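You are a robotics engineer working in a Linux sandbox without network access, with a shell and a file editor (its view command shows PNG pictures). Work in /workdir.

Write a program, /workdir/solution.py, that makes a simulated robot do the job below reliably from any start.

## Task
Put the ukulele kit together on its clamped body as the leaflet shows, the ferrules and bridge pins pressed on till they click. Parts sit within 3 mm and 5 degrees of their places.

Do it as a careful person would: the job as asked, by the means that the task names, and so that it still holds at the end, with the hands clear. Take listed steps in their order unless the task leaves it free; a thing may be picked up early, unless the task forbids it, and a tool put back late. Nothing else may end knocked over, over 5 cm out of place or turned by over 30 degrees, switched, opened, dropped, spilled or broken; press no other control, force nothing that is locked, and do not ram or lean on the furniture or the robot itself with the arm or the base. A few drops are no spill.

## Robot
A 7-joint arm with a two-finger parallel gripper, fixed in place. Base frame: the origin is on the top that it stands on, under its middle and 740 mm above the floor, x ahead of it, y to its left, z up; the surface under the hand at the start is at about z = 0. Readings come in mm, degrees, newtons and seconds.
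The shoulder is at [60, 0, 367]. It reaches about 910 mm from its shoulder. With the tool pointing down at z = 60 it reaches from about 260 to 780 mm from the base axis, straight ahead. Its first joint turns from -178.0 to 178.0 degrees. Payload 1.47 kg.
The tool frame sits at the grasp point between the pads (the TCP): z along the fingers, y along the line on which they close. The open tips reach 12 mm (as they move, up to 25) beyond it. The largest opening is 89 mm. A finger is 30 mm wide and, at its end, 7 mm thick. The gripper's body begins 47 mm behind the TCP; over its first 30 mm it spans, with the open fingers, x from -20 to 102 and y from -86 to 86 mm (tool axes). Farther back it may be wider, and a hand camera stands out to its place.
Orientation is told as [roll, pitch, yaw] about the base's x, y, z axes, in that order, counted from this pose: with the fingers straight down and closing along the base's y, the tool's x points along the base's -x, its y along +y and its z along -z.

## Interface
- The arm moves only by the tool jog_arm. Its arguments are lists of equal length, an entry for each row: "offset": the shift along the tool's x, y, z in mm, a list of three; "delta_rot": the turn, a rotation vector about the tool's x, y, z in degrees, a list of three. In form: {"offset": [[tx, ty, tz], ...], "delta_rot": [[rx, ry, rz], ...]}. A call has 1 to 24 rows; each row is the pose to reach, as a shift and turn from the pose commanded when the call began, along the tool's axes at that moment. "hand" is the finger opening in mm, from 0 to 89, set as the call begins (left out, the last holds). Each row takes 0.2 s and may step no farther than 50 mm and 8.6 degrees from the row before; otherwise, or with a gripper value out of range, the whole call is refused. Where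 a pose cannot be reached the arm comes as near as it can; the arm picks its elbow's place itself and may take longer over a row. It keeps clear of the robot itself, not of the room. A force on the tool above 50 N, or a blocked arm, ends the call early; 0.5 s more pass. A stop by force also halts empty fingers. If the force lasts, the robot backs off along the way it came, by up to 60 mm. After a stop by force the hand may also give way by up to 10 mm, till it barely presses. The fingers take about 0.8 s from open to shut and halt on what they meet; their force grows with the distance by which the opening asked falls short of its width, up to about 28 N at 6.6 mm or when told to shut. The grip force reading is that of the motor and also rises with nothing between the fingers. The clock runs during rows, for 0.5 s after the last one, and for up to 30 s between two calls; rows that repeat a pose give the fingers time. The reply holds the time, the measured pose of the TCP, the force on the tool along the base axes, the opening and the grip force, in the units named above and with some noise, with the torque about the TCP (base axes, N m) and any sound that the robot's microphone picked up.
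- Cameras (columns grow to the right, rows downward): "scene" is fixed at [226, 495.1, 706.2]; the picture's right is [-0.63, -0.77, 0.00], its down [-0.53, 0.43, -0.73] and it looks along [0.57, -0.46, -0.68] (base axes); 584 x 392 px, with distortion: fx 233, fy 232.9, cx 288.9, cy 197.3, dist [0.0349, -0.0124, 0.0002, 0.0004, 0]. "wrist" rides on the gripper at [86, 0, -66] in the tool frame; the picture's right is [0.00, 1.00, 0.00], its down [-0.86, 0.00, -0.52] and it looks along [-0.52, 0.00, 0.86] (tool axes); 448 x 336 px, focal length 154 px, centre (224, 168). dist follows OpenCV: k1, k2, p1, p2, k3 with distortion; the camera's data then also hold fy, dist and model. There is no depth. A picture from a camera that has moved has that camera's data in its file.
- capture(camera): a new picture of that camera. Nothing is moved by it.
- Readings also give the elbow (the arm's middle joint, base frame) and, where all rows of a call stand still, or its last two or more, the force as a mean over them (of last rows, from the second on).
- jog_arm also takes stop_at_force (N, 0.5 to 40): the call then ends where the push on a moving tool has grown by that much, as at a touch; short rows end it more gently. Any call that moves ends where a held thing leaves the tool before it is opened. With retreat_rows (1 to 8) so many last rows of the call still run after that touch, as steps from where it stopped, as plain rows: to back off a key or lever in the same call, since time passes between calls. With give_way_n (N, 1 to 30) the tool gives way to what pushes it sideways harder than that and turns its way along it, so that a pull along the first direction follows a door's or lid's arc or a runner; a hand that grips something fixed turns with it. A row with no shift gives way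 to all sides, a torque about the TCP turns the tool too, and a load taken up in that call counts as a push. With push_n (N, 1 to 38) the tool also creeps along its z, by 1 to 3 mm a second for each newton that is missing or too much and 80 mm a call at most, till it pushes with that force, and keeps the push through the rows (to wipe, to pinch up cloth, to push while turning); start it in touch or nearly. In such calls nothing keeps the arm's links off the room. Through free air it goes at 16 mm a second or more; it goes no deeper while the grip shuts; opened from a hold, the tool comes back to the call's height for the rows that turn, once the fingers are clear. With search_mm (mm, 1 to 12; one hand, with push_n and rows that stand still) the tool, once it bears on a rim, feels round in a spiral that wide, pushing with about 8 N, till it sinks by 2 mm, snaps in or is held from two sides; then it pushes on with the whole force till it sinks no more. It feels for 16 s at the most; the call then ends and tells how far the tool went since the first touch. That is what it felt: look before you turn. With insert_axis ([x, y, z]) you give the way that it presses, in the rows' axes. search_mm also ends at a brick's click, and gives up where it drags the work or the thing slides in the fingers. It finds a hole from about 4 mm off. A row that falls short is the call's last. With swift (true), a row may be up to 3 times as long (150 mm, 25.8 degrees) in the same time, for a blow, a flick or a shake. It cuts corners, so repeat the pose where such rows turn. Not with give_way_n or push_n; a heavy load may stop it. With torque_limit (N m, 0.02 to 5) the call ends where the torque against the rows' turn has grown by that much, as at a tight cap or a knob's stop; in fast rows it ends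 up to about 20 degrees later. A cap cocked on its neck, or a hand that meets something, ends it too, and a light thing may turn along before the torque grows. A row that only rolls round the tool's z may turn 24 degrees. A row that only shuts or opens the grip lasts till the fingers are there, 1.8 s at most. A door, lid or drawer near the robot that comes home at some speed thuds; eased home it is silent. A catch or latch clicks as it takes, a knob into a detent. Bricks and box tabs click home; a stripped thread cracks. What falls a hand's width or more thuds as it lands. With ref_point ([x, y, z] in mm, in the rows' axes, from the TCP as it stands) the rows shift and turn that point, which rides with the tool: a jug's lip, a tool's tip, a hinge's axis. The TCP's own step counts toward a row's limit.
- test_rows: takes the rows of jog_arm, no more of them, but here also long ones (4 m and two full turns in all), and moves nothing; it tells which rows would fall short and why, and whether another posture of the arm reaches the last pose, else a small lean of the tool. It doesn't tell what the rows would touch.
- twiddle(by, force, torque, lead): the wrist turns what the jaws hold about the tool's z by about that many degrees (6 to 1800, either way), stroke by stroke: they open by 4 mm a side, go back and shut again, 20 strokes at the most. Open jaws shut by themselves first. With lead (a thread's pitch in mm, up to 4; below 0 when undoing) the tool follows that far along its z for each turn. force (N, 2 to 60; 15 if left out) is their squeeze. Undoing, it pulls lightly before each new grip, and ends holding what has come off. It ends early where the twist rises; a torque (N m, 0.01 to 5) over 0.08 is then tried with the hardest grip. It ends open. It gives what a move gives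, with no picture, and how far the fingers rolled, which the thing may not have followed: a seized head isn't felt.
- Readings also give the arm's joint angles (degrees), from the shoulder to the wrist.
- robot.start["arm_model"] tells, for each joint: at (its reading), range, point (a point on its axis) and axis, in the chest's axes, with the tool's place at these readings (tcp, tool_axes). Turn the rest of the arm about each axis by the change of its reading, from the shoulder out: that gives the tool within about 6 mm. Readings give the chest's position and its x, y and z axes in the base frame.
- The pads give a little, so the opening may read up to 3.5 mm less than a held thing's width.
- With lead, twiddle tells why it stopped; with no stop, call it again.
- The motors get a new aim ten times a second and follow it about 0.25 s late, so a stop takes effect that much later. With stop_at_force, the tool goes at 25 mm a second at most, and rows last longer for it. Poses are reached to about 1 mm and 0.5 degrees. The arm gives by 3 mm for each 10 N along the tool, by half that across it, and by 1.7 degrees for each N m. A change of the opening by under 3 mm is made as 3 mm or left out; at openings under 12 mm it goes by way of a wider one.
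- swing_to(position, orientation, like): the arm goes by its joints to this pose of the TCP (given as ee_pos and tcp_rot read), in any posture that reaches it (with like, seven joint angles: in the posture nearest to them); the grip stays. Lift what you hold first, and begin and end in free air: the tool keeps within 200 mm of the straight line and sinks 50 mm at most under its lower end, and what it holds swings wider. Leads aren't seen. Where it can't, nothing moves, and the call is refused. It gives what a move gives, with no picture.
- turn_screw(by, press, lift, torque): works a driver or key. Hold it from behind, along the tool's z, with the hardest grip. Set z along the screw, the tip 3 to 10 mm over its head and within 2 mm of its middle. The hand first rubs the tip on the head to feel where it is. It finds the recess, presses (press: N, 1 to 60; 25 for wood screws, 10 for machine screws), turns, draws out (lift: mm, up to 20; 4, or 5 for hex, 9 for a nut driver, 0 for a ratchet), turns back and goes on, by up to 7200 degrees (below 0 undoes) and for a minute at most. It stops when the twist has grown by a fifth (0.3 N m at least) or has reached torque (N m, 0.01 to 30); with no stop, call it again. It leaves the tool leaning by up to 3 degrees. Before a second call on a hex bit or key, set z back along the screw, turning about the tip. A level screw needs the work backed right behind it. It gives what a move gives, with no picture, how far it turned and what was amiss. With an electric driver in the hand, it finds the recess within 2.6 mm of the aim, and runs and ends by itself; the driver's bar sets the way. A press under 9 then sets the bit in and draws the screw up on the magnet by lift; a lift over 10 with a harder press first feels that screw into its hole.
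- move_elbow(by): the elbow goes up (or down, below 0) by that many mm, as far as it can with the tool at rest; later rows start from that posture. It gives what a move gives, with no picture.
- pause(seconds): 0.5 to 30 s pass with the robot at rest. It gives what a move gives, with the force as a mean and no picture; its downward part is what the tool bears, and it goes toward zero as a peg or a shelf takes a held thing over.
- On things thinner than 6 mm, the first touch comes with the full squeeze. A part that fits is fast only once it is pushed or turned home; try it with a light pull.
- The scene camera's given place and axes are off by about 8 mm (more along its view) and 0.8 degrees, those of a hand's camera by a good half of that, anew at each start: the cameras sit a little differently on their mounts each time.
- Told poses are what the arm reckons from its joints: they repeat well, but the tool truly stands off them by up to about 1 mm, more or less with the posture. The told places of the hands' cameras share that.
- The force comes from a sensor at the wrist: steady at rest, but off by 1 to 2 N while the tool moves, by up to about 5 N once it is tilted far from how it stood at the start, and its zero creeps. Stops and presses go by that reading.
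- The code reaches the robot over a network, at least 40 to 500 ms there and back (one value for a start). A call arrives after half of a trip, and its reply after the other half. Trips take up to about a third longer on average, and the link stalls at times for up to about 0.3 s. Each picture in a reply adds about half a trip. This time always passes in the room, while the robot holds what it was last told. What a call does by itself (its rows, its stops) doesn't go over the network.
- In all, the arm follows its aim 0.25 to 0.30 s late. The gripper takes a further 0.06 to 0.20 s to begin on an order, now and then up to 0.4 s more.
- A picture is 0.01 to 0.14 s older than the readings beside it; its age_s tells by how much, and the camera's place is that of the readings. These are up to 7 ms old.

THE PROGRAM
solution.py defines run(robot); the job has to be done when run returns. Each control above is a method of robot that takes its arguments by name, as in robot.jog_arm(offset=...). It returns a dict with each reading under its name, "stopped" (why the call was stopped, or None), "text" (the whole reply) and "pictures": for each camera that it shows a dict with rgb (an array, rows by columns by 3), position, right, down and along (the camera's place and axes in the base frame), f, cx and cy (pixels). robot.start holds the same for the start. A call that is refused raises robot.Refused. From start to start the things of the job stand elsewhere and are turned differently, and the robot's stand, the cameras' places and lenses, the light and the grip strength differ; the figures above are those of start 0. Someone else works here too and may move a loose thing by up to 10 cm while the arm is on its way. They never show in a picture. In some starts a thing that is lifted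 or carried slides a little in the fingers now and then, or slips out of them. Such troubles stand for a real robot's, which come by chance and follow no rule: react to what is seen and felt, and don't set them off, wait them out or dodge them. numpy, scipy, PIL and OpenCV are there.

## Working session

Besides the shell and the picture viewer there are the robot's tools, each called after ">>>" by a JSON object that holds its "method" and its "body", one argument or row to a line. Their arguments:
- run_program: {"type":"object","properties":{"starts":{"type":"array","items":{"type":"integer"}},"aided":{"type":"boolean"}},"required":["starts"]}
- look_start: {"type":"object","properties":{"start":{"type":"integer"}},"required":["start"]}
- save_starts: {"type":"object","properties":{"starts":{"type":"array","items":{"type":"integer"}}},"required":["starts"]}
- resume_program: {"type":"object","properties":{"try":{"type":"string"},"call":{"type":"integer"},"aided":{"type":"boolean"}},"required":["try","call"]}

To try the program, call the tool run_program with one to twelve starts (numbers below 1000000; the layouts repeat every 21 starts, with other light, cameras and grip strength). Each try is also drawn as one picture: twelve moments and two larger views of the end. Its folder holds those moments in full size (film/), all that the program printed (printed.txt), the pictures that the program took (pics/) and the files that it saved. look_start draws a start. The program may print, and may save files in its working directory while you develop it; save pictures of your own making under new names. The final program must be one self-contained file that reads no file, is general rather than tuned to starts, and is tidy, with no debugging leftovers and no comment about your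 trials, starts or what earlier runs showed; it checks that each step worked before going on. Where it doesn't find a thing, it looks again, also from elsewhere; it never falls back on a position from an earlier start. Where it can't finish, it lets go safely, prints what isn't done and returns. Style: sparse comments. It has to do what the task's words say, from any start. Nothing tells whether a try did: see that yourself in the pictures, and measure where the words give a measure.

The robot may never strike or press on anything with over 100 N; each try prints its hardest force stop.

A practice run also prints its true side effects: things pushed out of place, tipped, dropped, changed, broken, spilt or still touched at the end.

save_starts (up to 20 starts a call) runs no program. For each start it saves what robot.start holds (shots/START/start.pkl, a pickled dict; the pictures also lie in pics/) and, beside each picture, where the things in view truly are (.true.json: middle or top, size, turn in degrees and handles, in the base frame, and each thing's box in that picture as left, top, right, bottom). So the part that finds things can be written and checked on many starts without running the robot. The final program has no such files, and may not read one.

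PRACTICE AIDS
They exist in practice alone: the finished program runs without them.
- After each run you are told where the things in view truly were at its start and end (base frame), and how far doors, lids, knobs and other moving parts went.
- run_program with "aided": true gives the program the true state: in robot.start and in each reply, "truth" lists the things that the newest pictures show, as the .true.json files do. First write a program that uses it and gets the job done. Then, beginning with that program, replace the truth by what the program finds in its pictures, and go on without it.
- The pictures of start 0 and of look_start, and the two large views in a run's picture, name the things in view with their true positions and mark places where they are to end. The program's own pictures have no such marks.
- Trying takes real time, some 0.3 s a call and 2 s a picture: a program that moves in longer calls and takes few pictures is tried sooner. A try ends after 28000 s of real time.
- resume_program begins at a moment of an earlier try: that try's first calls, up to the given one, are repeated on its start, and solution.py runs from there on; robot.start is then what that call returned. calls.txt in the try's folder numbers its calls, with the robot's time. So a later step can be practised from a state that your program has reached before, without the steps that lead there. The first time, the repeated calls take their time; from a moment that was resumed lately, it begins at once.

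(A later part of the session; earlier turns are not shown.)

```bash
cd /workdir; ls; ls runs | tail -20; cat lg.sh; cat build.sh; wc -l src/*
```

```text
__pycache__
ba.py
body18.pkl
build.sh
dev_survey.py
dev_tail.py
e1.py
ed.py
exp1.py
exp2.py
exp3.py
exp4.py
exp5.py
f1.py
f2.py
f3.py
jig0.pkl
kin.py
lg.sh
lib0.py
lib1.py
meas.py
mont.py
neck18.pkl
off.py
ol.py
pics
res.pkl
runs
sc.py
shots
solution.py
src
src_old1
src_old2
src_old3
start0
t1.py
t2.py
t3.py
t4.py
t5.py
t6.py
t7.py
t8.py
t9.py
t_hand.py
t_lathe.py
v
vis.py
028_start58
028_start59
028_start64
028_start65
028_start66
028_start74
028_start76
028_start77
029_start60
029_start61
029_start63
029_start67
029_start68
029_start69
029_start70
029_start71
029_start79
029_start95
029_start97
029_start98
# usage: lg.sh run_start [awk step regex]
sed 's/np.float64//g; s/array//g; s/  */ /g; s/\[ /[/g; s/-0\.00/0/g; s/0\.00/0/g' /workdir/runs/$1/log.txt | cut -c1-${W:-170} | awk -v r="${2:-.}" '/=====/{p=($0~r)} p'
cd /workdir
FILES="src/p1_base.py src/p2_kit.py src/p2b_steps.py src/p3_vision.py src/p4_arm.py src/p5_job.py src/p6_job.py"
if [ "$1" = final ]; then cat $FILES | grep -v '#DEV' > solution.py
else cat $FILES dev_tail.py > solution.py; echo "ONLY = [${1}]" >> solution.py; echo "${2}" >> solution.py; fi
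python3 -m py_compile solution.py && wc -l solution.py
   172 src/p1_base.py
   300 src/p2_kit.py
    28 src/p2b_steps.py
   269 src/p3_vision.py
   363 src/p4_arm.py
   325 src/p5_job.py
   591 src/p6_job.py
  2048 total
```

```bash
cd /workdir; cat src/p6_job.py
```

```text
# ---------------------------------------------------------------- the job

LEANS = range(-44, 53, 4)
TRIAL_SHIFTS = [(0, 0), (-1.1, 0), (1.1, 0), (0, 1.1), (0, -1.1), (0, 0), (-2.2, 0), (2.2, 0), (-1.3, 1.5), (1.3, -1.5)]
ATTEMPTS, LIFT = 6, 20
Choice = namedtuple("Choice", "cost grip tool spin way")


def sideways(tool, x, y, z=0.0):
    """The tool pose shifted level along its own x and y, and up."""
    along_y = unit(tool[:3, 1] * (1, 1, 0))
    return at(*(x * np.cross(Z, along_y) + y * along_y + z * Z)) @ tool


def opening_for(grip):
    return min(89.0, max(grip.width + 10, 14))


def tools_for(grips):
    """(cost, grip, tool pose in the part's frame) for each way to apply the grips. A shallow bite slips off."""
    options = []
    for grip in grips:
        for lean in grip.leans[:1] if grip.leans else LEANS:
            tool, overhang = tool_for(grip, lean)
            if overhang <= (0.6 * grip.depth if grip.depth > 0 else 2.5):
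                shallow = np.clip(overhang + 3.8 - grip.depth, 0, overhang) * (grip.depth > 0)
                options.append((grip.cost + abs(lean) / 6 + 2 * shallow, grip, tool))
    return options


class Job(Bench):
    def __init__(self, robot):
        super().__init__(robot)
        self.done = set()
        self.held = self.pinch = None
        self.missed, self.barred = [], []

    def seat(self, step):
        return self.pose_of(step.base) @ step.seat

    # ------------------------------------------------------------ taking a part

    def choose(self, name, grips, seat=None, planned=()):
        """The way to take the part that best suits where it lies and, if given, its seat."""
        (part, pose), options = self.thing(name), []
        for cost, grip, tool in tools_for(grips):
            placing = 0 if seat is None else strain(seat @ tool)
            for spin in range(0, 360, part.symmetry):
                pick = pose @ at(yaw=spin) @ tool
                total = cost + placing + strain(pick) + 0.5 * (spin == part.symmetry == 180)
                if total < np.inf and all(gap(pick, other)[0] > 12 or gap(pick, other)[1] > 6 for other in self.barred):
                    roll = abs(polar(pick)[3] - (180 if seat is None else polar(seat @ tool)[3]))
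                    again = sum(gap(pick, other)[0] < 15 and abs(pick[:3, 1] @ other[:3, 1]) > 0.8 for other in self.missed)
                    total += min(strain(sideways(pick, -60, 0, 30)), 2) / 4 + roll / 400 + 2 * again
                    options.append((total, grip, tool, spin))
        boxes, best = self.obstacles(name) + list(planned), Choice(np.inf, None, None, 0, Z)
        for total, grip, tool, spin in sorted(options, key=lambda option: option[0]):
            if total >= best.cost:
                break
            hand, pick = hand_cloud(opening_for(grip)), pose @ at(yaw=spin) @ tool
            slanted = name not in self.stock and pick[2, 2] > -0.87
            for way in [Z] + [pick[:3, 2] / pick[2, 2]] * int(slanted):
                ends = [at(*3 * way) @ pick, at(*LIFT * way) @ pick] + ([] if seat is None else [at(z=3) @ seat @ tool])
                if all(clearance(boxes, hand, end) > 1.2 for end in ends):
                    room = min(clearance(boxes, hand[hand[:, 2] < -25], end) for end in ends)
                    cost = total + 12 * ramp(room, 12, 3)
                    if room > 3 and cost < best.cost and self.arm.can_reach([pick, ends[1]], opening_for(grip)):
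                        best = Choice(cost, grip, tool, spin, way)
        if best.grip: note("choose", round(best[0], 2), tuple(best.grip), best.spin, polar(pose @ at(yaw=best.spin) @ best.tool).round(), seat is None or polar(seat @ best.tool).round(), "" if best.way is Z else "slant")  #DEV
        return best

    def peek(self, hover, x, y):
        """A picture from beside the hover pose."""
        shifts = itertools.product((1, 0.6, 0.3), (8, 40, 80), (1, -1) if y else (1,))
        options = [(k / 2, sideways(hover, x * share, y * side, rise)) for k, (share, rise, side) in enumerate(shifts)]
        return [self.arm.look()] if self.visit(options, 6) else []

    def sight(self, name, grip, tool, way):
        """Hovers over the part and measures it from close by."""
        anchor, views = HOLDER.name if name in self.stock else name, []
        for _ in range(3):
            part, pose = self.thing(name)
            hover, pinch = at(*(grip.depth + 14) * way) @ pose @ tool, apply(pose, (grip.x, grip.y, 0))
            if not views:
                eye = apply(hover, self.arm.mount[:3, 3]) - pinch
                views = self.peek(hover, -np.hypot(*eye[:2]) * (0.4 if length_of(part) > 150 else 0.9), 0)
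            try:
                self.travel(hover)
            except Unreachable:
                self.barred.append(pose @ tool)
                raise
            views.append(self.arm.look())
            model, before = self.where[anchor]
            fit = measure(model, self.screened(views, anchor), before, (4,) + FINE, apply(inv(before), pinch))
            note("source", fit.share, views[-1].contrast(model.edges, fit.pose, model.tone), fit.count, delta(before, fit.pose), fit.pose[:3, 3]); keep(name + "_src", views, source=fit.pose, item=pose)  #DEV
            stray = model.name in FALLEN
            if (fit.share < 0.4 or views[-1].contrast(model.edges, fit.pose, model.tone) < 0.1 if stray else
                    fit.share < 0.6 or support(model.edges, views[-1:], fit.pose) < 0.5):
                self.blanks.append(pinch)
                raise Moved(f"the {anchor} is not where it was")
            spin = wrap(yaw_of(before) - yaw_of(fit.pose)) if model.symmetry < 30 else 0
            if model is ROSETTE:
                spin = carving_angle(views[0], fit.pose)
            self.where[anchor] = model, fit.pose @ at(yaw=spin)
            if gap(self.pose_of(name), pose)[0] < 4:
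                break
        pose = self.pose_of(name)
        if name in self.stock:
            spread = (0.5, 0.5, 0.1, 0.1, 0.1, 0.01 if part.symmetry < 180 else 0.5)
            fit = refine(part.edges, self.screened(views, name), pose, spread)
            note("item", fit.share, fit.count, support(part.edges, views[-1:], fit.pose), delta(pose, fit.pose))  #DEV
            if fit.share < 0.5 or support(part.edges, views[-1:], fit.pose) < 0.4:
                self.forget(name, pose[:3, 3])
                raise Trouble(f"the {name} is not in the holder")
            pose = levelled(fit.pose)
        return pose

    def pick(self, name, choice):
        """Takes the part and lifts it."""
        arm, (_, grip, tool, spin, way) = self.arm, choice
        if grip is None:
            raise Unreachable(f"the {name} cannot be reached")
        known = self.stock if name in self.stock else self.where
        part, place = known[name]
        known[name] = part, place @ at(yaw=spin)
        arm.fingers(opening_for(grip))
        pose = self.sight(name, grip, tool, way)
        arm.settle(at(*(grip.depth + 5) * way) @ pose @ tool, within=0.5, hop=6)
        arm.nudge(pose @ tool, 2, stop_at_force=7)
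        if arm.pose[2, 3] > (pose @ tool)[2, 3] + 0.35 and not arm.reading["stopped"]:
            arm.nudge(pose @ tool, 0.5, stop_at_force=5)
        note("at", delta(pose @ tool, arm.pose), arm.force)  #DEV
        if gap(arm.pose, pose @ tool)[0] > 2.2:
            (self.missed if arm.reading["stopped"] else self.barred).append(pose @ tool)
            raise Moved(f"the fingers could not get down to the {name}")
        if part is FALLEN.get(part.name) and depth_of(part) - grip.depth < 1 and arm.touch(4, 2):
            note("floor", self.tip_level() + depth_of(part) - pose[2, 3], arm.force)  #DEV
            pose = at(*pose[:2, 3], self.tip_level() + depth_of(part), yaw_of(pose))
        arm.fingers(0)
        note("closed", arm.width, arm.reading["gripper_force"], arm.force)  #DEV
        if abs(arm.width - grip.width) > 2.5:
            self.missed.append(pose @ tool)
            self.blanks.append(apply(pose, (grip.x, grip.y, 0)))
            raise Moved(f"the fingers did not get hold of the {name}")
        held = inv(arm.pose) @ pose
        held[1, 3] -= apply(held, (grip.x, grip.y, 0))[1]
        self.forget(name, pose[:3, 3])
        self.pinch = apply(held, (grip.x, grip.y, -grip.depth / 2))
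        self.hold(part, held)
        arm.grasp = arm.width
        arm.shift(LIFT * way, 3)

    def hold(self, part, held):
        self.held, self.load = held, moved(held, part.boxes)

    def release(self):
        self.arm.grasp, self.held, self.load = None, None, []
        self.arm.fingers(min(89, max(self.arm.width + 8, 14)))
        self.arm.shift((0, 0, 18), 5)

    def put_down(self, name, part, lean=None):
        """Sets the held part on a free piece of the table. With a lean it is let go tilted, and tips over."""
        arm, boxes, points, options = self.arm, self.obstacles(), self.points(), []
        spots = apply(self.body, [(x, y, -60) for x in range(-480, 401, 30) for y in range(-180, 151, 30)])
        dx, dy, _ = (spots - SHOULDER).T
        costs = (120 / np.clip(box_distance(boxes, spots), 1, 120) + np.abs(np.hypot(dx, dy) - 480) / 120
                 + 2 * ramp(np.abs(np.degrees(np.arctan2(dy, dx))), 50, 80)
                 + np.linalg.norm(spots - arm.pose[:3, 3], axis=1) / 600)
        attitude = inv(self.held) if lean is None else turn(Y * lean) @ DOWN @ at(*-self.pinch)
        regrips = [self.held @ tool_for(grip)[0] for grip in part.grips[:2] if lean is None]
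        for k, yaw in itertools.product(np.argsort(costs)[:30], ALL_ROUND):
            tool = at(*spots[k], yaw) @ attitude
            tool[2, 3] += 14 - apply(tool, points)[:, 2].min()
            if box_distance(boxes, apply(tool, [-170 * Z, -247 * Z])).min() > 90:
                options.append((costs[k] + sum(min(strain(tool @ regrip), 2) for regrip in regrips), tool))
        if not self.visit(options, 10):
            raise Trouble(f"there is no room to set the {name} down")
        arm.shift((0, 0, -6), 3, stop_at_force=4)
        arm.touch(18)
        arm.shift((0, 0, 0.5))
        pose = arm.pose @ self.held
        note("put down", polar(arm.pose).round(), pose[:3, 3])  #DEV
        self.trail[name].append(apply(pose, middle_of(part)))
        self.release()

    def stand_on_rim(self, name, part):
        """Stands the held part at the soundboard's edge, where the leaning fingers have room below it."""
        arm = self.arm
        self.hold(part, self.held @ side_lie(part))
        below = depth_of(part) + apply(inv(self.held), (-15, 0, tip_depth(arm.width)))[2]
        inset = below / np.tan(np.radians(tilt_of(self.held @ DOWN))) - np.max(part.outline, 0)[0] - 1.5
        places = self.body @ np.array(body_rims()) @ at(-inset, 0, depth_of(part))
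        hovers = [self.above(place, 22) for place in places]
        others, points = self.obstacles("body"), self.points()
        if not self.visit([(strain(at(z=-22) @ hover), hover) for hover in hovers
                           if clearance(others, points, at(z=-22) @ hover) > 5], 3):
            raise Trouble(f"there is no room to stand the {name} up")
        arm.settle(at(z=-18) @ arm.aim, self.held[:3, 3], 0.4)
        keep("fold1" + part.name, [arm.look()], held=self.held)  #DEV
        arm.touch(9, 2)
        pose = levelled(arm.pose @ self.held)
        note("stand", inset, polar(arm.pose).round(), pose[2, 3] - places[0][2, 3], arm.force)  #DEV
        self.release()
        self.where[name] = part, at(*pose[:2, 3], places[0][2, 3], yaw_of(pose))

    def swing_path(self, lean):
        """The tool's poses, in the frame of the soundboard's edge, that turn the held pin upright."""
        stages = [(angle, lean) for angle in np.arange(lean, 90.1, 7.5)]
        stages += [(90, less) for less in np.arange(lean - 7.5, -0.1, -7.5)]
        grasp = inv(self.held @ at(*PIN_PIVOT))
        path = [at(yaw=180) @ at(*-apply(turn(Y * angle), PIN_CONTACT) - 6 * Z) @ turn(Y * lean) @ grasp
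                for angle, lean in stages]
        return path + [at(-1) @ path[-1]]

    def swing_upright(self):
        """Bears the held pin against the side of the clamped body, so that it turns between the pads."""
        arm, pivot = self.arm, self.held @ at(*PIN_PIVOT)
        others, points = self.obstacles("body"), self.points()
        for lean in (45, 37.5, 30):
            path = self.swing_path(lean)
            hover = at(2.5, 0, 14) @ path[0]
            rims = [(max(strain(rim @ pose) for pose in path[::3]), rim) for rim in self.body @ np.array(body_rims())]
            if self.visit([(cost, rim @ hover) for cost, rim in rims if cost < np.inf
                           and all(clearance(others, points, rim @ pose) > 5 for pose in path[::3])], 3):
                break
        else:
            raise Trouble("there is no room to turn the pin upright")
        rim = arm.aim @ inv(hover)
        arm.settle(rim @ hover, hop=5)
        arm.nudge(rim @ at(2.5) @ path[0], 2)
        note("fold", lean, polar(arm.pose).round(), arm.reading["joint angles"], arm.force, rim[:3, 0])  #DEV
        arm.force_along([rim @ pose for pose in path])
        self.hold(PIN, pivot @ turn(Y * 90) @ at(*-PIN_PIVOT) @ side_lie(PIN))
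        self.pinch = pivot[:3, 3]
        arm.line(rim @ at(5) @ path[-1], 2)
        arm.shift((0, 0, 22), 4)
        arm.shift(-9 * rim[:3, 0])

    def stands_in_hand(self, step):
        """Whether the swung pin has come upright. If so, reckons its yaw so that the hand has room at its seat."""
        before = self.held
        if self.in_hand(step.part, self.arm.look(), np.arange(-90, 26, 5)) < 0.55 or gap(before, self.held)[1] > 28:
            return False
        boxes, hand, options = self.obstacles(), hand_cloud(self.arm.width + 8), []
        for yaw in range(0, 360, 15):
            tool = at(z=3) @ self.seat(step) @ inv(self.held @ at(yaw=yaw))
            options.append((strain(tool) + 3 * ramp(clearance(boxes, hand, tool), 2.5, 0), yaw))
        self.hold(step.part, self.held @ at(yaw=min(options)[1]))
        return True

    def find(self, step):
        self.arm.fingers(89)
        if step.name in self.stock:
            self.find_large(HOLDER)
        elif step.part.name in FALLEN:
            self.find_small(step.name, step.part)
        else:
            self.find_large(step.part)

    def fetch(self, step, search):
        """Gets the part into the hand, held as its seat needs it."""
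        name, part = step.name, step.part
        search = search or name not in self.stock or HOLDER.name not in self.where
        for count in range(7):
            if search:
                self.find(step)
            lie, search = self.thing(name)[0], True
            choice = self.choose(name, lie.grips, self.seat(step) if lie is part else None)
            if choice.cost > (1e3 if count else 8):
                spare = self.choose(name, any_grips(lie))
                if spare.cost + 4 < choice.cost:
< truncated lines 274-307 >
... slides = itertools.product(np.arange(-5, 5.1, 1 if length < 150 else 1.25),
                                       (0,) if length < 60 else np.arange(-5, 5.1, 2.5),
                                       swings if swung else np.arange(-10, 10.1, 2 if length > 150 else 5) if length > 60 else (0,))
            guesses = [(np.linalg.norm([x, z, swing / 4]), start @ at(x, 0, z) @ turn(Y * swing)) for x, z, swing in slides]
            guesses.sort(key=lambda g: g[0] / 100 - support(group, [view], g[1], 1.1))
            for _, guess in guesses[:3]:
                other = refine(group, [view], guess, spread)
                if other.share > max(fit.share + (0.2 if length < 30 and not swung else 0.08), 0.6):
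                    fit = other
        note("in hand", fit.share, fit.count, delta(start, fit.pose)); keep(part.name + "_hand", [view], before=self.held, pinch=self.pinch)  #DEV
        if fit.share > max(0.45, min(support(group, [view], start) + 0.2, 0.8) * (part is PIN and not swung)):
            self.hold(part, frame @ inv(start) @ fit.pose @ inv(frame) @ self.held)
            if part is ROSETTE:
                self.hold(part, self.held @ at(yaw=carving_angle(view, view.tool @ self.held)))
        return fit.share

    def above(self, seat, height):
        return at(z=height) @ seat @ inv(self.held)

    def proud(self, seat):
        return (self.arm.pose @ self.held)[2, 3] - seat[2, 3]

    def aim_at_seat(self, step):
        """Hovers over the seat and measures it and the held part in the same picture."""
        views = self.peek(self.above(self.seat(step), step.entry + 12), *step.peek)
        if views:
            self.in_hand(step.part, views[0])
        self.travel(self.above(self.seat(step), step.entry + 12))
        views.append(self.arm.look())
        if self.in_hand(step.part, views[-1]) < 0.45 and length_of(step.part) > 60:
            raise Trouble(f"the {step.name} has shifted too far in the fingers")
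        base, spread, pivot = self.pose_of(step.base), (1.5, 1.5, 0.7, 0.1, 0.1, 0.3), step.seat[:3, 3]
        fit = refine(step.socket, self.screened(views, step.base), base, spread, pivot=pivot)
        if fit.share < 0.72:
            fit = max([fit] + [refine(step.socket, views, base @ at(x, y), spread, pivot=pivot) for x, y in disc(2.5, 6)[1:]],
                      key=lambda other: other.share)
        note("socket", fit.share, fit.count, fit.doubt[:3], delta(base @ step.seat, fit.pose @ step.seat)); keep(step.name + "_sock", views, held=self.held, base=fit.pose)  #DEV
        return (fit.pose if fit.share > 0.55 else base) @ step.seat

    def gauge(self, step, seat):
        """Touches the part down beside its socket, to feel the slide that the camera cannot see."""
        arm, start = self.arm, self.above(seat, step.entry + 5)
        aside = (sideways(start, *step.rim) - start)[:3, 3]
        arm.line(at(*aside * np.sign(aside @ seat[:3, 0] + 0.01)) @ start, 4)
        if not arm.touch(11, 2.5):
            raise Trouble(f"the {step.name} is not held as it should be")
        error = self.proud(seat) - step.entry
        note("gauge", error, arm.force)  #DEV
        up, sight, noise = arm.pose[2, :3], self.sight_frame()[:3, 2], np.clip(error, -0.6, 0.8)
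        self.hold(step.part, at(*-noise * up - (error - noise) * sight / (up @ sight)) @ self.held)
        arm.shift((0, 0, 6), 3)

    def lower(self, step, seat):
        """Lowers the part in stages, yielding to side forces; False if it does not go in."""
        arm = self.arm
        arm.wait()
        free, clicks = arm.force, arm.clicks
        left, aside, stalls = step.entry + 2.5, seat[:3, 3] - (arm.pose @ self.held)[:3, 3], 0
        for stage in range(14):
            goal = seat.copy()
            goal[:3, 3] = (arm.pose @ self.held)[:3, 3] + (*aside[:2], -min(8, left + 4))
            arm.nudge(goal @ inv(self.held), 0.8, stop_at_force=3 if step.clicks or not stage else 8)
            arm.wait()
            if length_of(step.part) > 150:
                self.in_hand(step.part, arm.look())
            before, left = left, self.proud(seat)
            note("down", delta(seat, arm.pose @ self.held), (arm.force - free) @ seat[:3, :3])  #DEV
            stalls += before - left < 1
            if left < 1.4 or stalls == 2 or step.clicks and before - left < 6.5:
                break
            force = (arm.force - free) * (1, 1, 0)
            aside = np.clip(force / 6, -0.5, 0.5) * (np.linalg.norm(force) > 0.6)
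        if step.clicks and left > 1.4:
            travel = arm.push(6 if step.part is PIN else 9, free)
            if step.part is PIN and (travel > 0.7 or self.proud(seat) < step.loose) and arm.clicks == clicks:
                arm.push(19, free)
        astray = np.hypot(*(arm.pose @ self.held - seat)[:2, 3]) > 2.6
        return self.proud(seat) < step.loose and not astray or arm.clicks > clicks

    def insert(self, step):
        arm, seat = self.arm, self.aim_at_seat(step)
        if step.rim:
            self.gauge(step, seat)
        for x, y in TRIAL_SHIFTS:
            target = sideways(self.above(seat, 0), x - 0.5 * (step.part is FERRULE), y) @ self.held
            arm.settle(self.above(target, step.entry + 2.5), self.held[:3, 3])
            note("settled", (x, y), delta(at(z=step.entry + 2.5) @ seat, arm.pose @ self.held))  #DEV
            if self.lower(step, target):
                self.release()
                self.where[step.name] = step.part, seat
                return
            arm.shift((0, 0, step.entry + 8 - self.proud(seat)), 2)
            self.in_hand(step.part, arm.look())
        raise Trouble(f"the {step.name} would not go in")

    def press(self, step, clicks):
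        """Pushes the part home with the fingertips, and checks its height."""
        arm, seat = self.arm, self.pose_of(step.name)
        arm.fingers(step.presses[0].width)
        hover = at(z=10) @ seat
        if not self.visit([(cost * 1.5, hover @ tool) for cost, _, tool in tools_for(step.presses)], 0.3):
            raise Trouble(f"the {step.name} cannot be pressed")
        arm.settle(arm.aim, (0, 0, 25), 0.35 if step.clicks else 1, 5)
        arm.wait()
        free = arm.force
        arm.touch(14)
        for force in (30, 38) if step.clicks else (6, 22):
            arm.push(force, free)
            height = self.tip_level() - seat[2, 3] + step.presses[0].depth
            note("press", force, arm.width, height)  #DEV
            if (arm.clicks > clicks or height < -3) if step.clicks else height < 1.5:
                break
        if step.part is FERRULE:
            arm.fingers(16)
        arm.shift((0, 0, 45), 9)
        if step.clicks and arm.clicks == clicks:
            raise Trouble(f"the {step.name} did not click")
        if not step.clicks and abs(height) > 2.2:
            raise Trouble(f"the {step.name} does not sit flush")

    def tip_level(self):
        return apply(self.arm.pose, [(x, 0, tip_depth(self.arm.width)) for x in (15, -15)])[:, 2].min()

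    def in_place(self, step, views):
        """Whether the views show the part in its seat; if so, notes just where."""
        part, seat = step.part, self.seat(step)
        spread = (1, 1, 0.3, 0.1, 0.1, 0.01 if part.symmetry < 180 else 0.5)
        fit = max((refine(part.edges, self.screened(views, step.name), at(z=rise) @ seat, spread)
                   for rise in ((0, 3, 6) if part is PIN else (0,))), key=lambda other: other.share)
        spin = carving_angle(views[-1], fit.pose) if part is ROSETTE else 0
        note("in place", step.name, fit.share, fit.count, delta(seat, fit.pose), spin); keep(step.name + "_done", views, seat=seat)  #DEV
        if fit.share < 0.55:
            return False
        fits = np.hypot(*(fit.pose - seat)[:2, 3]) < 2.3 and abs(spin + wrap(yaw_of(fit.pose) - yaw_of(seat))) < 3.5
        yaw = yaw_of(seat if part is NECK else fit.pose) + spin
        self.where[step.name] = part, seat if step.clicks and fits else at(*fit.pose[:3, 3], yaw)
        return fits

    def inspect(self, step):
        self.arm.fingers(89)
        views = self.look_round(apply(self.seat(step), middle_of(step.part)), 150 + length_of(step.part) / 3, 2)
        return bool(views) and self.in_place(step, views)

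    def free_hand(self, step):
        """After a mishap: sets down what is still held, and draws the hand back."""
        arm = self.arm
        for _ in range(2):
            if arm.grasp:
                try:
                    arm.shift((0, 0, step.entry + 15), 4)
                    self.put_down(step.name, step.part)
                except Trouble as trouble:
                    note("free hand:", trouble)  #DEV
                    continue
        if arm.grasp:
            arm.touch(arm.pose[2, 3])
        if self.held is not None:
            self.trail[step.name].append(apply(arm.pose @ self.held, middle_of(step.part)))
        self.release()

    def secure(self, step, clicks):
        """Presses the seated part home and checks it."""
        if not (step.clicks and self.arm.clicks > clicks):
            self.press(step, clicks)
        if not step.clicks:
            self.arm.wait()
            if not (self.in_place(step, [self.arm.look()]) or self.inspect(step)):
                raise Trouble(f"the {step.name} is not in its place")
        if step.part is NECK:
            self.true_up(step)

    def true_up(self, step):
        """The dovetail has some play. Measures where the head lies, and draws the neck into line."""
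        arm, seat, head = self.arm, self.seat(step), np.array([-243, 0, HEAD_TOP])
        for again in (True, True, False):
            views = self.screened(self.overlook(apply(seat, head), 150), step.name)
            fits = [refine(HEAD, views, seat @ at(y=y), (1.5, 2, 0.7, 0.1, 0.1, 0.5), pivot=head) for y in (0, -3, 3) if views]
            fit = max(fits, key=lambda other: other.share, default=None)
            if fit is None or fit.share < 0.6:
                return
            aside = apply(inv(seat) @ fit.pose, head)[1]
            note("head", fit.share, fit.count, delta(seat @ at(*head), fit.pose @ at(*head)))  #DEV
            self.where[step.name] = NECK, seat @ at(yaw=np.degrees(aside / head[0]))
            if abs(aside) < DEV.get("true", 1.3) or not again:
                return
            arm.fingers(50)
            if self.visit([(cost, at(z=24) @ seat @ tool) for cost, _, tool in tools_for(NECK_PINCH)], 5):
                arm.settle(at(z=-24) @ arm.aim)
                arm.fingers(0)
                self.release()

    def near_seat(self, step):
        places = [self.centre_of(step.name)] if step.name in self.where else self.trail[step.name][-1:]
        return any(np.linalg.norm(place - apply(self.seat(step), middle_of(step.part))) < 50 for place in places)

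    def take_out(self, step):
        self.pick(step.name, self.choose(step.name, step.part.grips))
        self.arm.shift((0, 0, step.entry), 3)
        self.put_down(step.name, step.part)

    def fit_part(self, step):
        """Fits one part. After a mishap it looks where the part is now, and goes on from there."""
        clicks, troubles, presses = self.arm.clicks, [], 0
        self.missed, self.barred, self.blanks = [], [], []
        while len(troubles) < ATTEMPTS and sum(isinstance(trouble, Missing) for trouble in troubles) < 2:
            try:
                seated = bool(troubles) and self.near_seat(step) and self.inspect(step)
                if seated and presses == 2:
                    self.take_out(step)
                if not seated or presses == 2:
                    presses = 0
                    self.fetch(step, search=bool(troubles) and isinstance(troubles[-1], (Moved, Unreachable)))
                    self.insert(step)
                presses += 1
                return self.secure(step, clicks)
            except Trouble as trouble:
                note("TROUBLE", trouble); print(step.name, "-", trouble)  #DEV
                troubles.append(trouble)
                self.free_hand(step)
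        raise troubles[-1]

    def prepare(self, steps):
        self.arm.shift((0, 0, max(0, 330 - self.arm.pose[2, 3])))
        self.find_body()
        self.calibrate()
        self.survey([NECK, FRETBOARD, BRIDGE, ROSETTE, HOLDER])
        for name, boxes in RESTS.items():
            if name in self.where:
                self.fixtures = self.fixtures + moved(self.pose_of(name), boxes)
        slots = {name: iter(poses) for name, poses in IN_HOLDER.items()}
        self.stock = {step.name: (step.part, next(slots[step.part.name])) for step in steps if step.part.name in slots}

    def make_room(self, steps):
        """Moves those large parts aside that the growing ukulele would shut in."""
        seats, planned = {"body": self.body}, []
        for step in steps:
            name, grips = step.name, any_grips(step.part)
            later = self.choose(name, grips, planned=planned) if planned and name in self.where else None
            if later and later.cost > 15 and (now := self.choose(name, grips)).cost + 6 < later.cost:
                try:
                    self.pick(name, now)
                    self.put_down(name, step.part)
                except Trouble as trouble:
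                    note("TROUBLE", trouble)  #DEV
                    self.free_hand(step)
                with contextlib.suppress(Trouble):
                    self.find(step)
            seats[name] = seats[step.base] @ step.seat
            planned += moved(seats[name], grown(step.part.boxes, 1))

    def assemble(self, steps):
        for step in steps:
            if ONLY and step.name not in ONLY: continue  #DEV
            note("=====", step.name, self.arm.reading["time_s"]); DEV.update(step=step.name, job=self)  #DEV
            self.fit_part(step)
            self.done.add(step.name)

    def check_over(self, steps):
        """Looks once more at the loose parts that nothing covers, and fits again what has shifted."""
        if ONLY: return  #DEV
        note("=====", "check", self.arm.reading["time_s"])  #DEV
        bases = {step.base for step in steps}
        shifted = [step for step in steps if not step.clicks and step.name not in bases and not self.inspect(step)]
        self.done -= {step.name for step in shifted}
        self.assemble(shifted)

    def withdraw(self):
        self.arm.fingers(89)
        self.arm.shift((0, 0, max(0, 260 - self.arm.pose[2, 3])))


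def run(robot):
    job, steps = Job(robot), leaflet()
    try:
        job.prepare(steps)
        note("=====", "room", job.arm.reading["time_s"])  #DEV
        job.make_room(steps)
        job.assemble(steps)
        job.check_over(steps)
    except Trouble as trouble:
        print(f"Stopped: {trouble}.")
    with contextlib.suppress(Trouble):
        job.withdraw()
    undone = [step.name for step in steps if step.name not in job.done]
    print(f"Not done: {', '.join(undone)}." if undone else "The ukulele is put together.")
```

```bash
cd /workdir; sed -n 270,312p src/p6_job.py
```

```text
            choice = self.choose(name, lie.grips, self.seat(step) if lie is part else None)
            if choice.cost > (1e3 if count else 8):
                spare = self.choose(name, any_grips(lie))
                if spare.cost + 4 < choice.cost:
                    self.pick(name, spare)
                    self.put_down(name, lie)
                    continue
            self.pick(name, choice)
            if lie is part:
                return
            if part is NUT or part is SADDLE:
                self.stand_on_rim(name, part)
                search = False
            elif choice.grip.leans:
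                self.put_down(name, lie, choice.grip.leans[1])
            else:
                self.swing_upright()
                if self.stands_in_hand(step):
                    return
                self.put_down(name, part)
        raise Trouble(f"the {name} could not be taken the right way up")

    # ------------------------------------------------------------ putting it in

    def sight_frame(self):
        """A frame at the pinch, with z along the camera's line of sight and y along the pads' travel."""
        sight = self.pinch - self.arm.mount[:3, 3]
        return at(*self.pinch) @ turn(Y * np.degrees(np.arctan2(sight[0], sight[2])))

    def in_hand(self, part, view, swings=()):
        """Measures how the part has slid along the pads. A small one shows that only across the line of sight."""
        frame, length, swung = self.sight_frame(), length_of(part), len(swings) > 0
        group, start, view.blockers = placed(inv(frame) @ self.held, part.edges), view.tool @ frame, view.hand
        spread = ((0.8, 0.3, 0.02, 0.3, 4 if swung else 0.7, 0.3) if length < 60 else
                  (0.5, 0.5, 0.5, 0.6, 0.7, 0.6) if length < 150 else (0.6, 0.5, 0.6, 0.7, 1.5, 0.7))
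        fit = refine(group, [view], start, spread)
        if fit.share < 0.8 or swung:
            slides = itertools.product(np.arange(-5, 5.1, 1 if length < 150 else 1.25),
                                       (0,) if length < 60 else np.arange(-5, 5.1, 2.5),
                                       swings if swung else np.arange(-10, 10.1, 2 if length > 150 else 5) if length > 60 else (0,))
            guesses = [(np.linalg.norm([x, z, swing / 4]), start @ at(x, 0, z) @ turn(Y * swing)) for x, z, swing in slides]
            guesses.sort(key=lambda g: g[0] / 100 - support(group, [view], g[1], 1.1))
            for _, guess in guesses[:3]:
```

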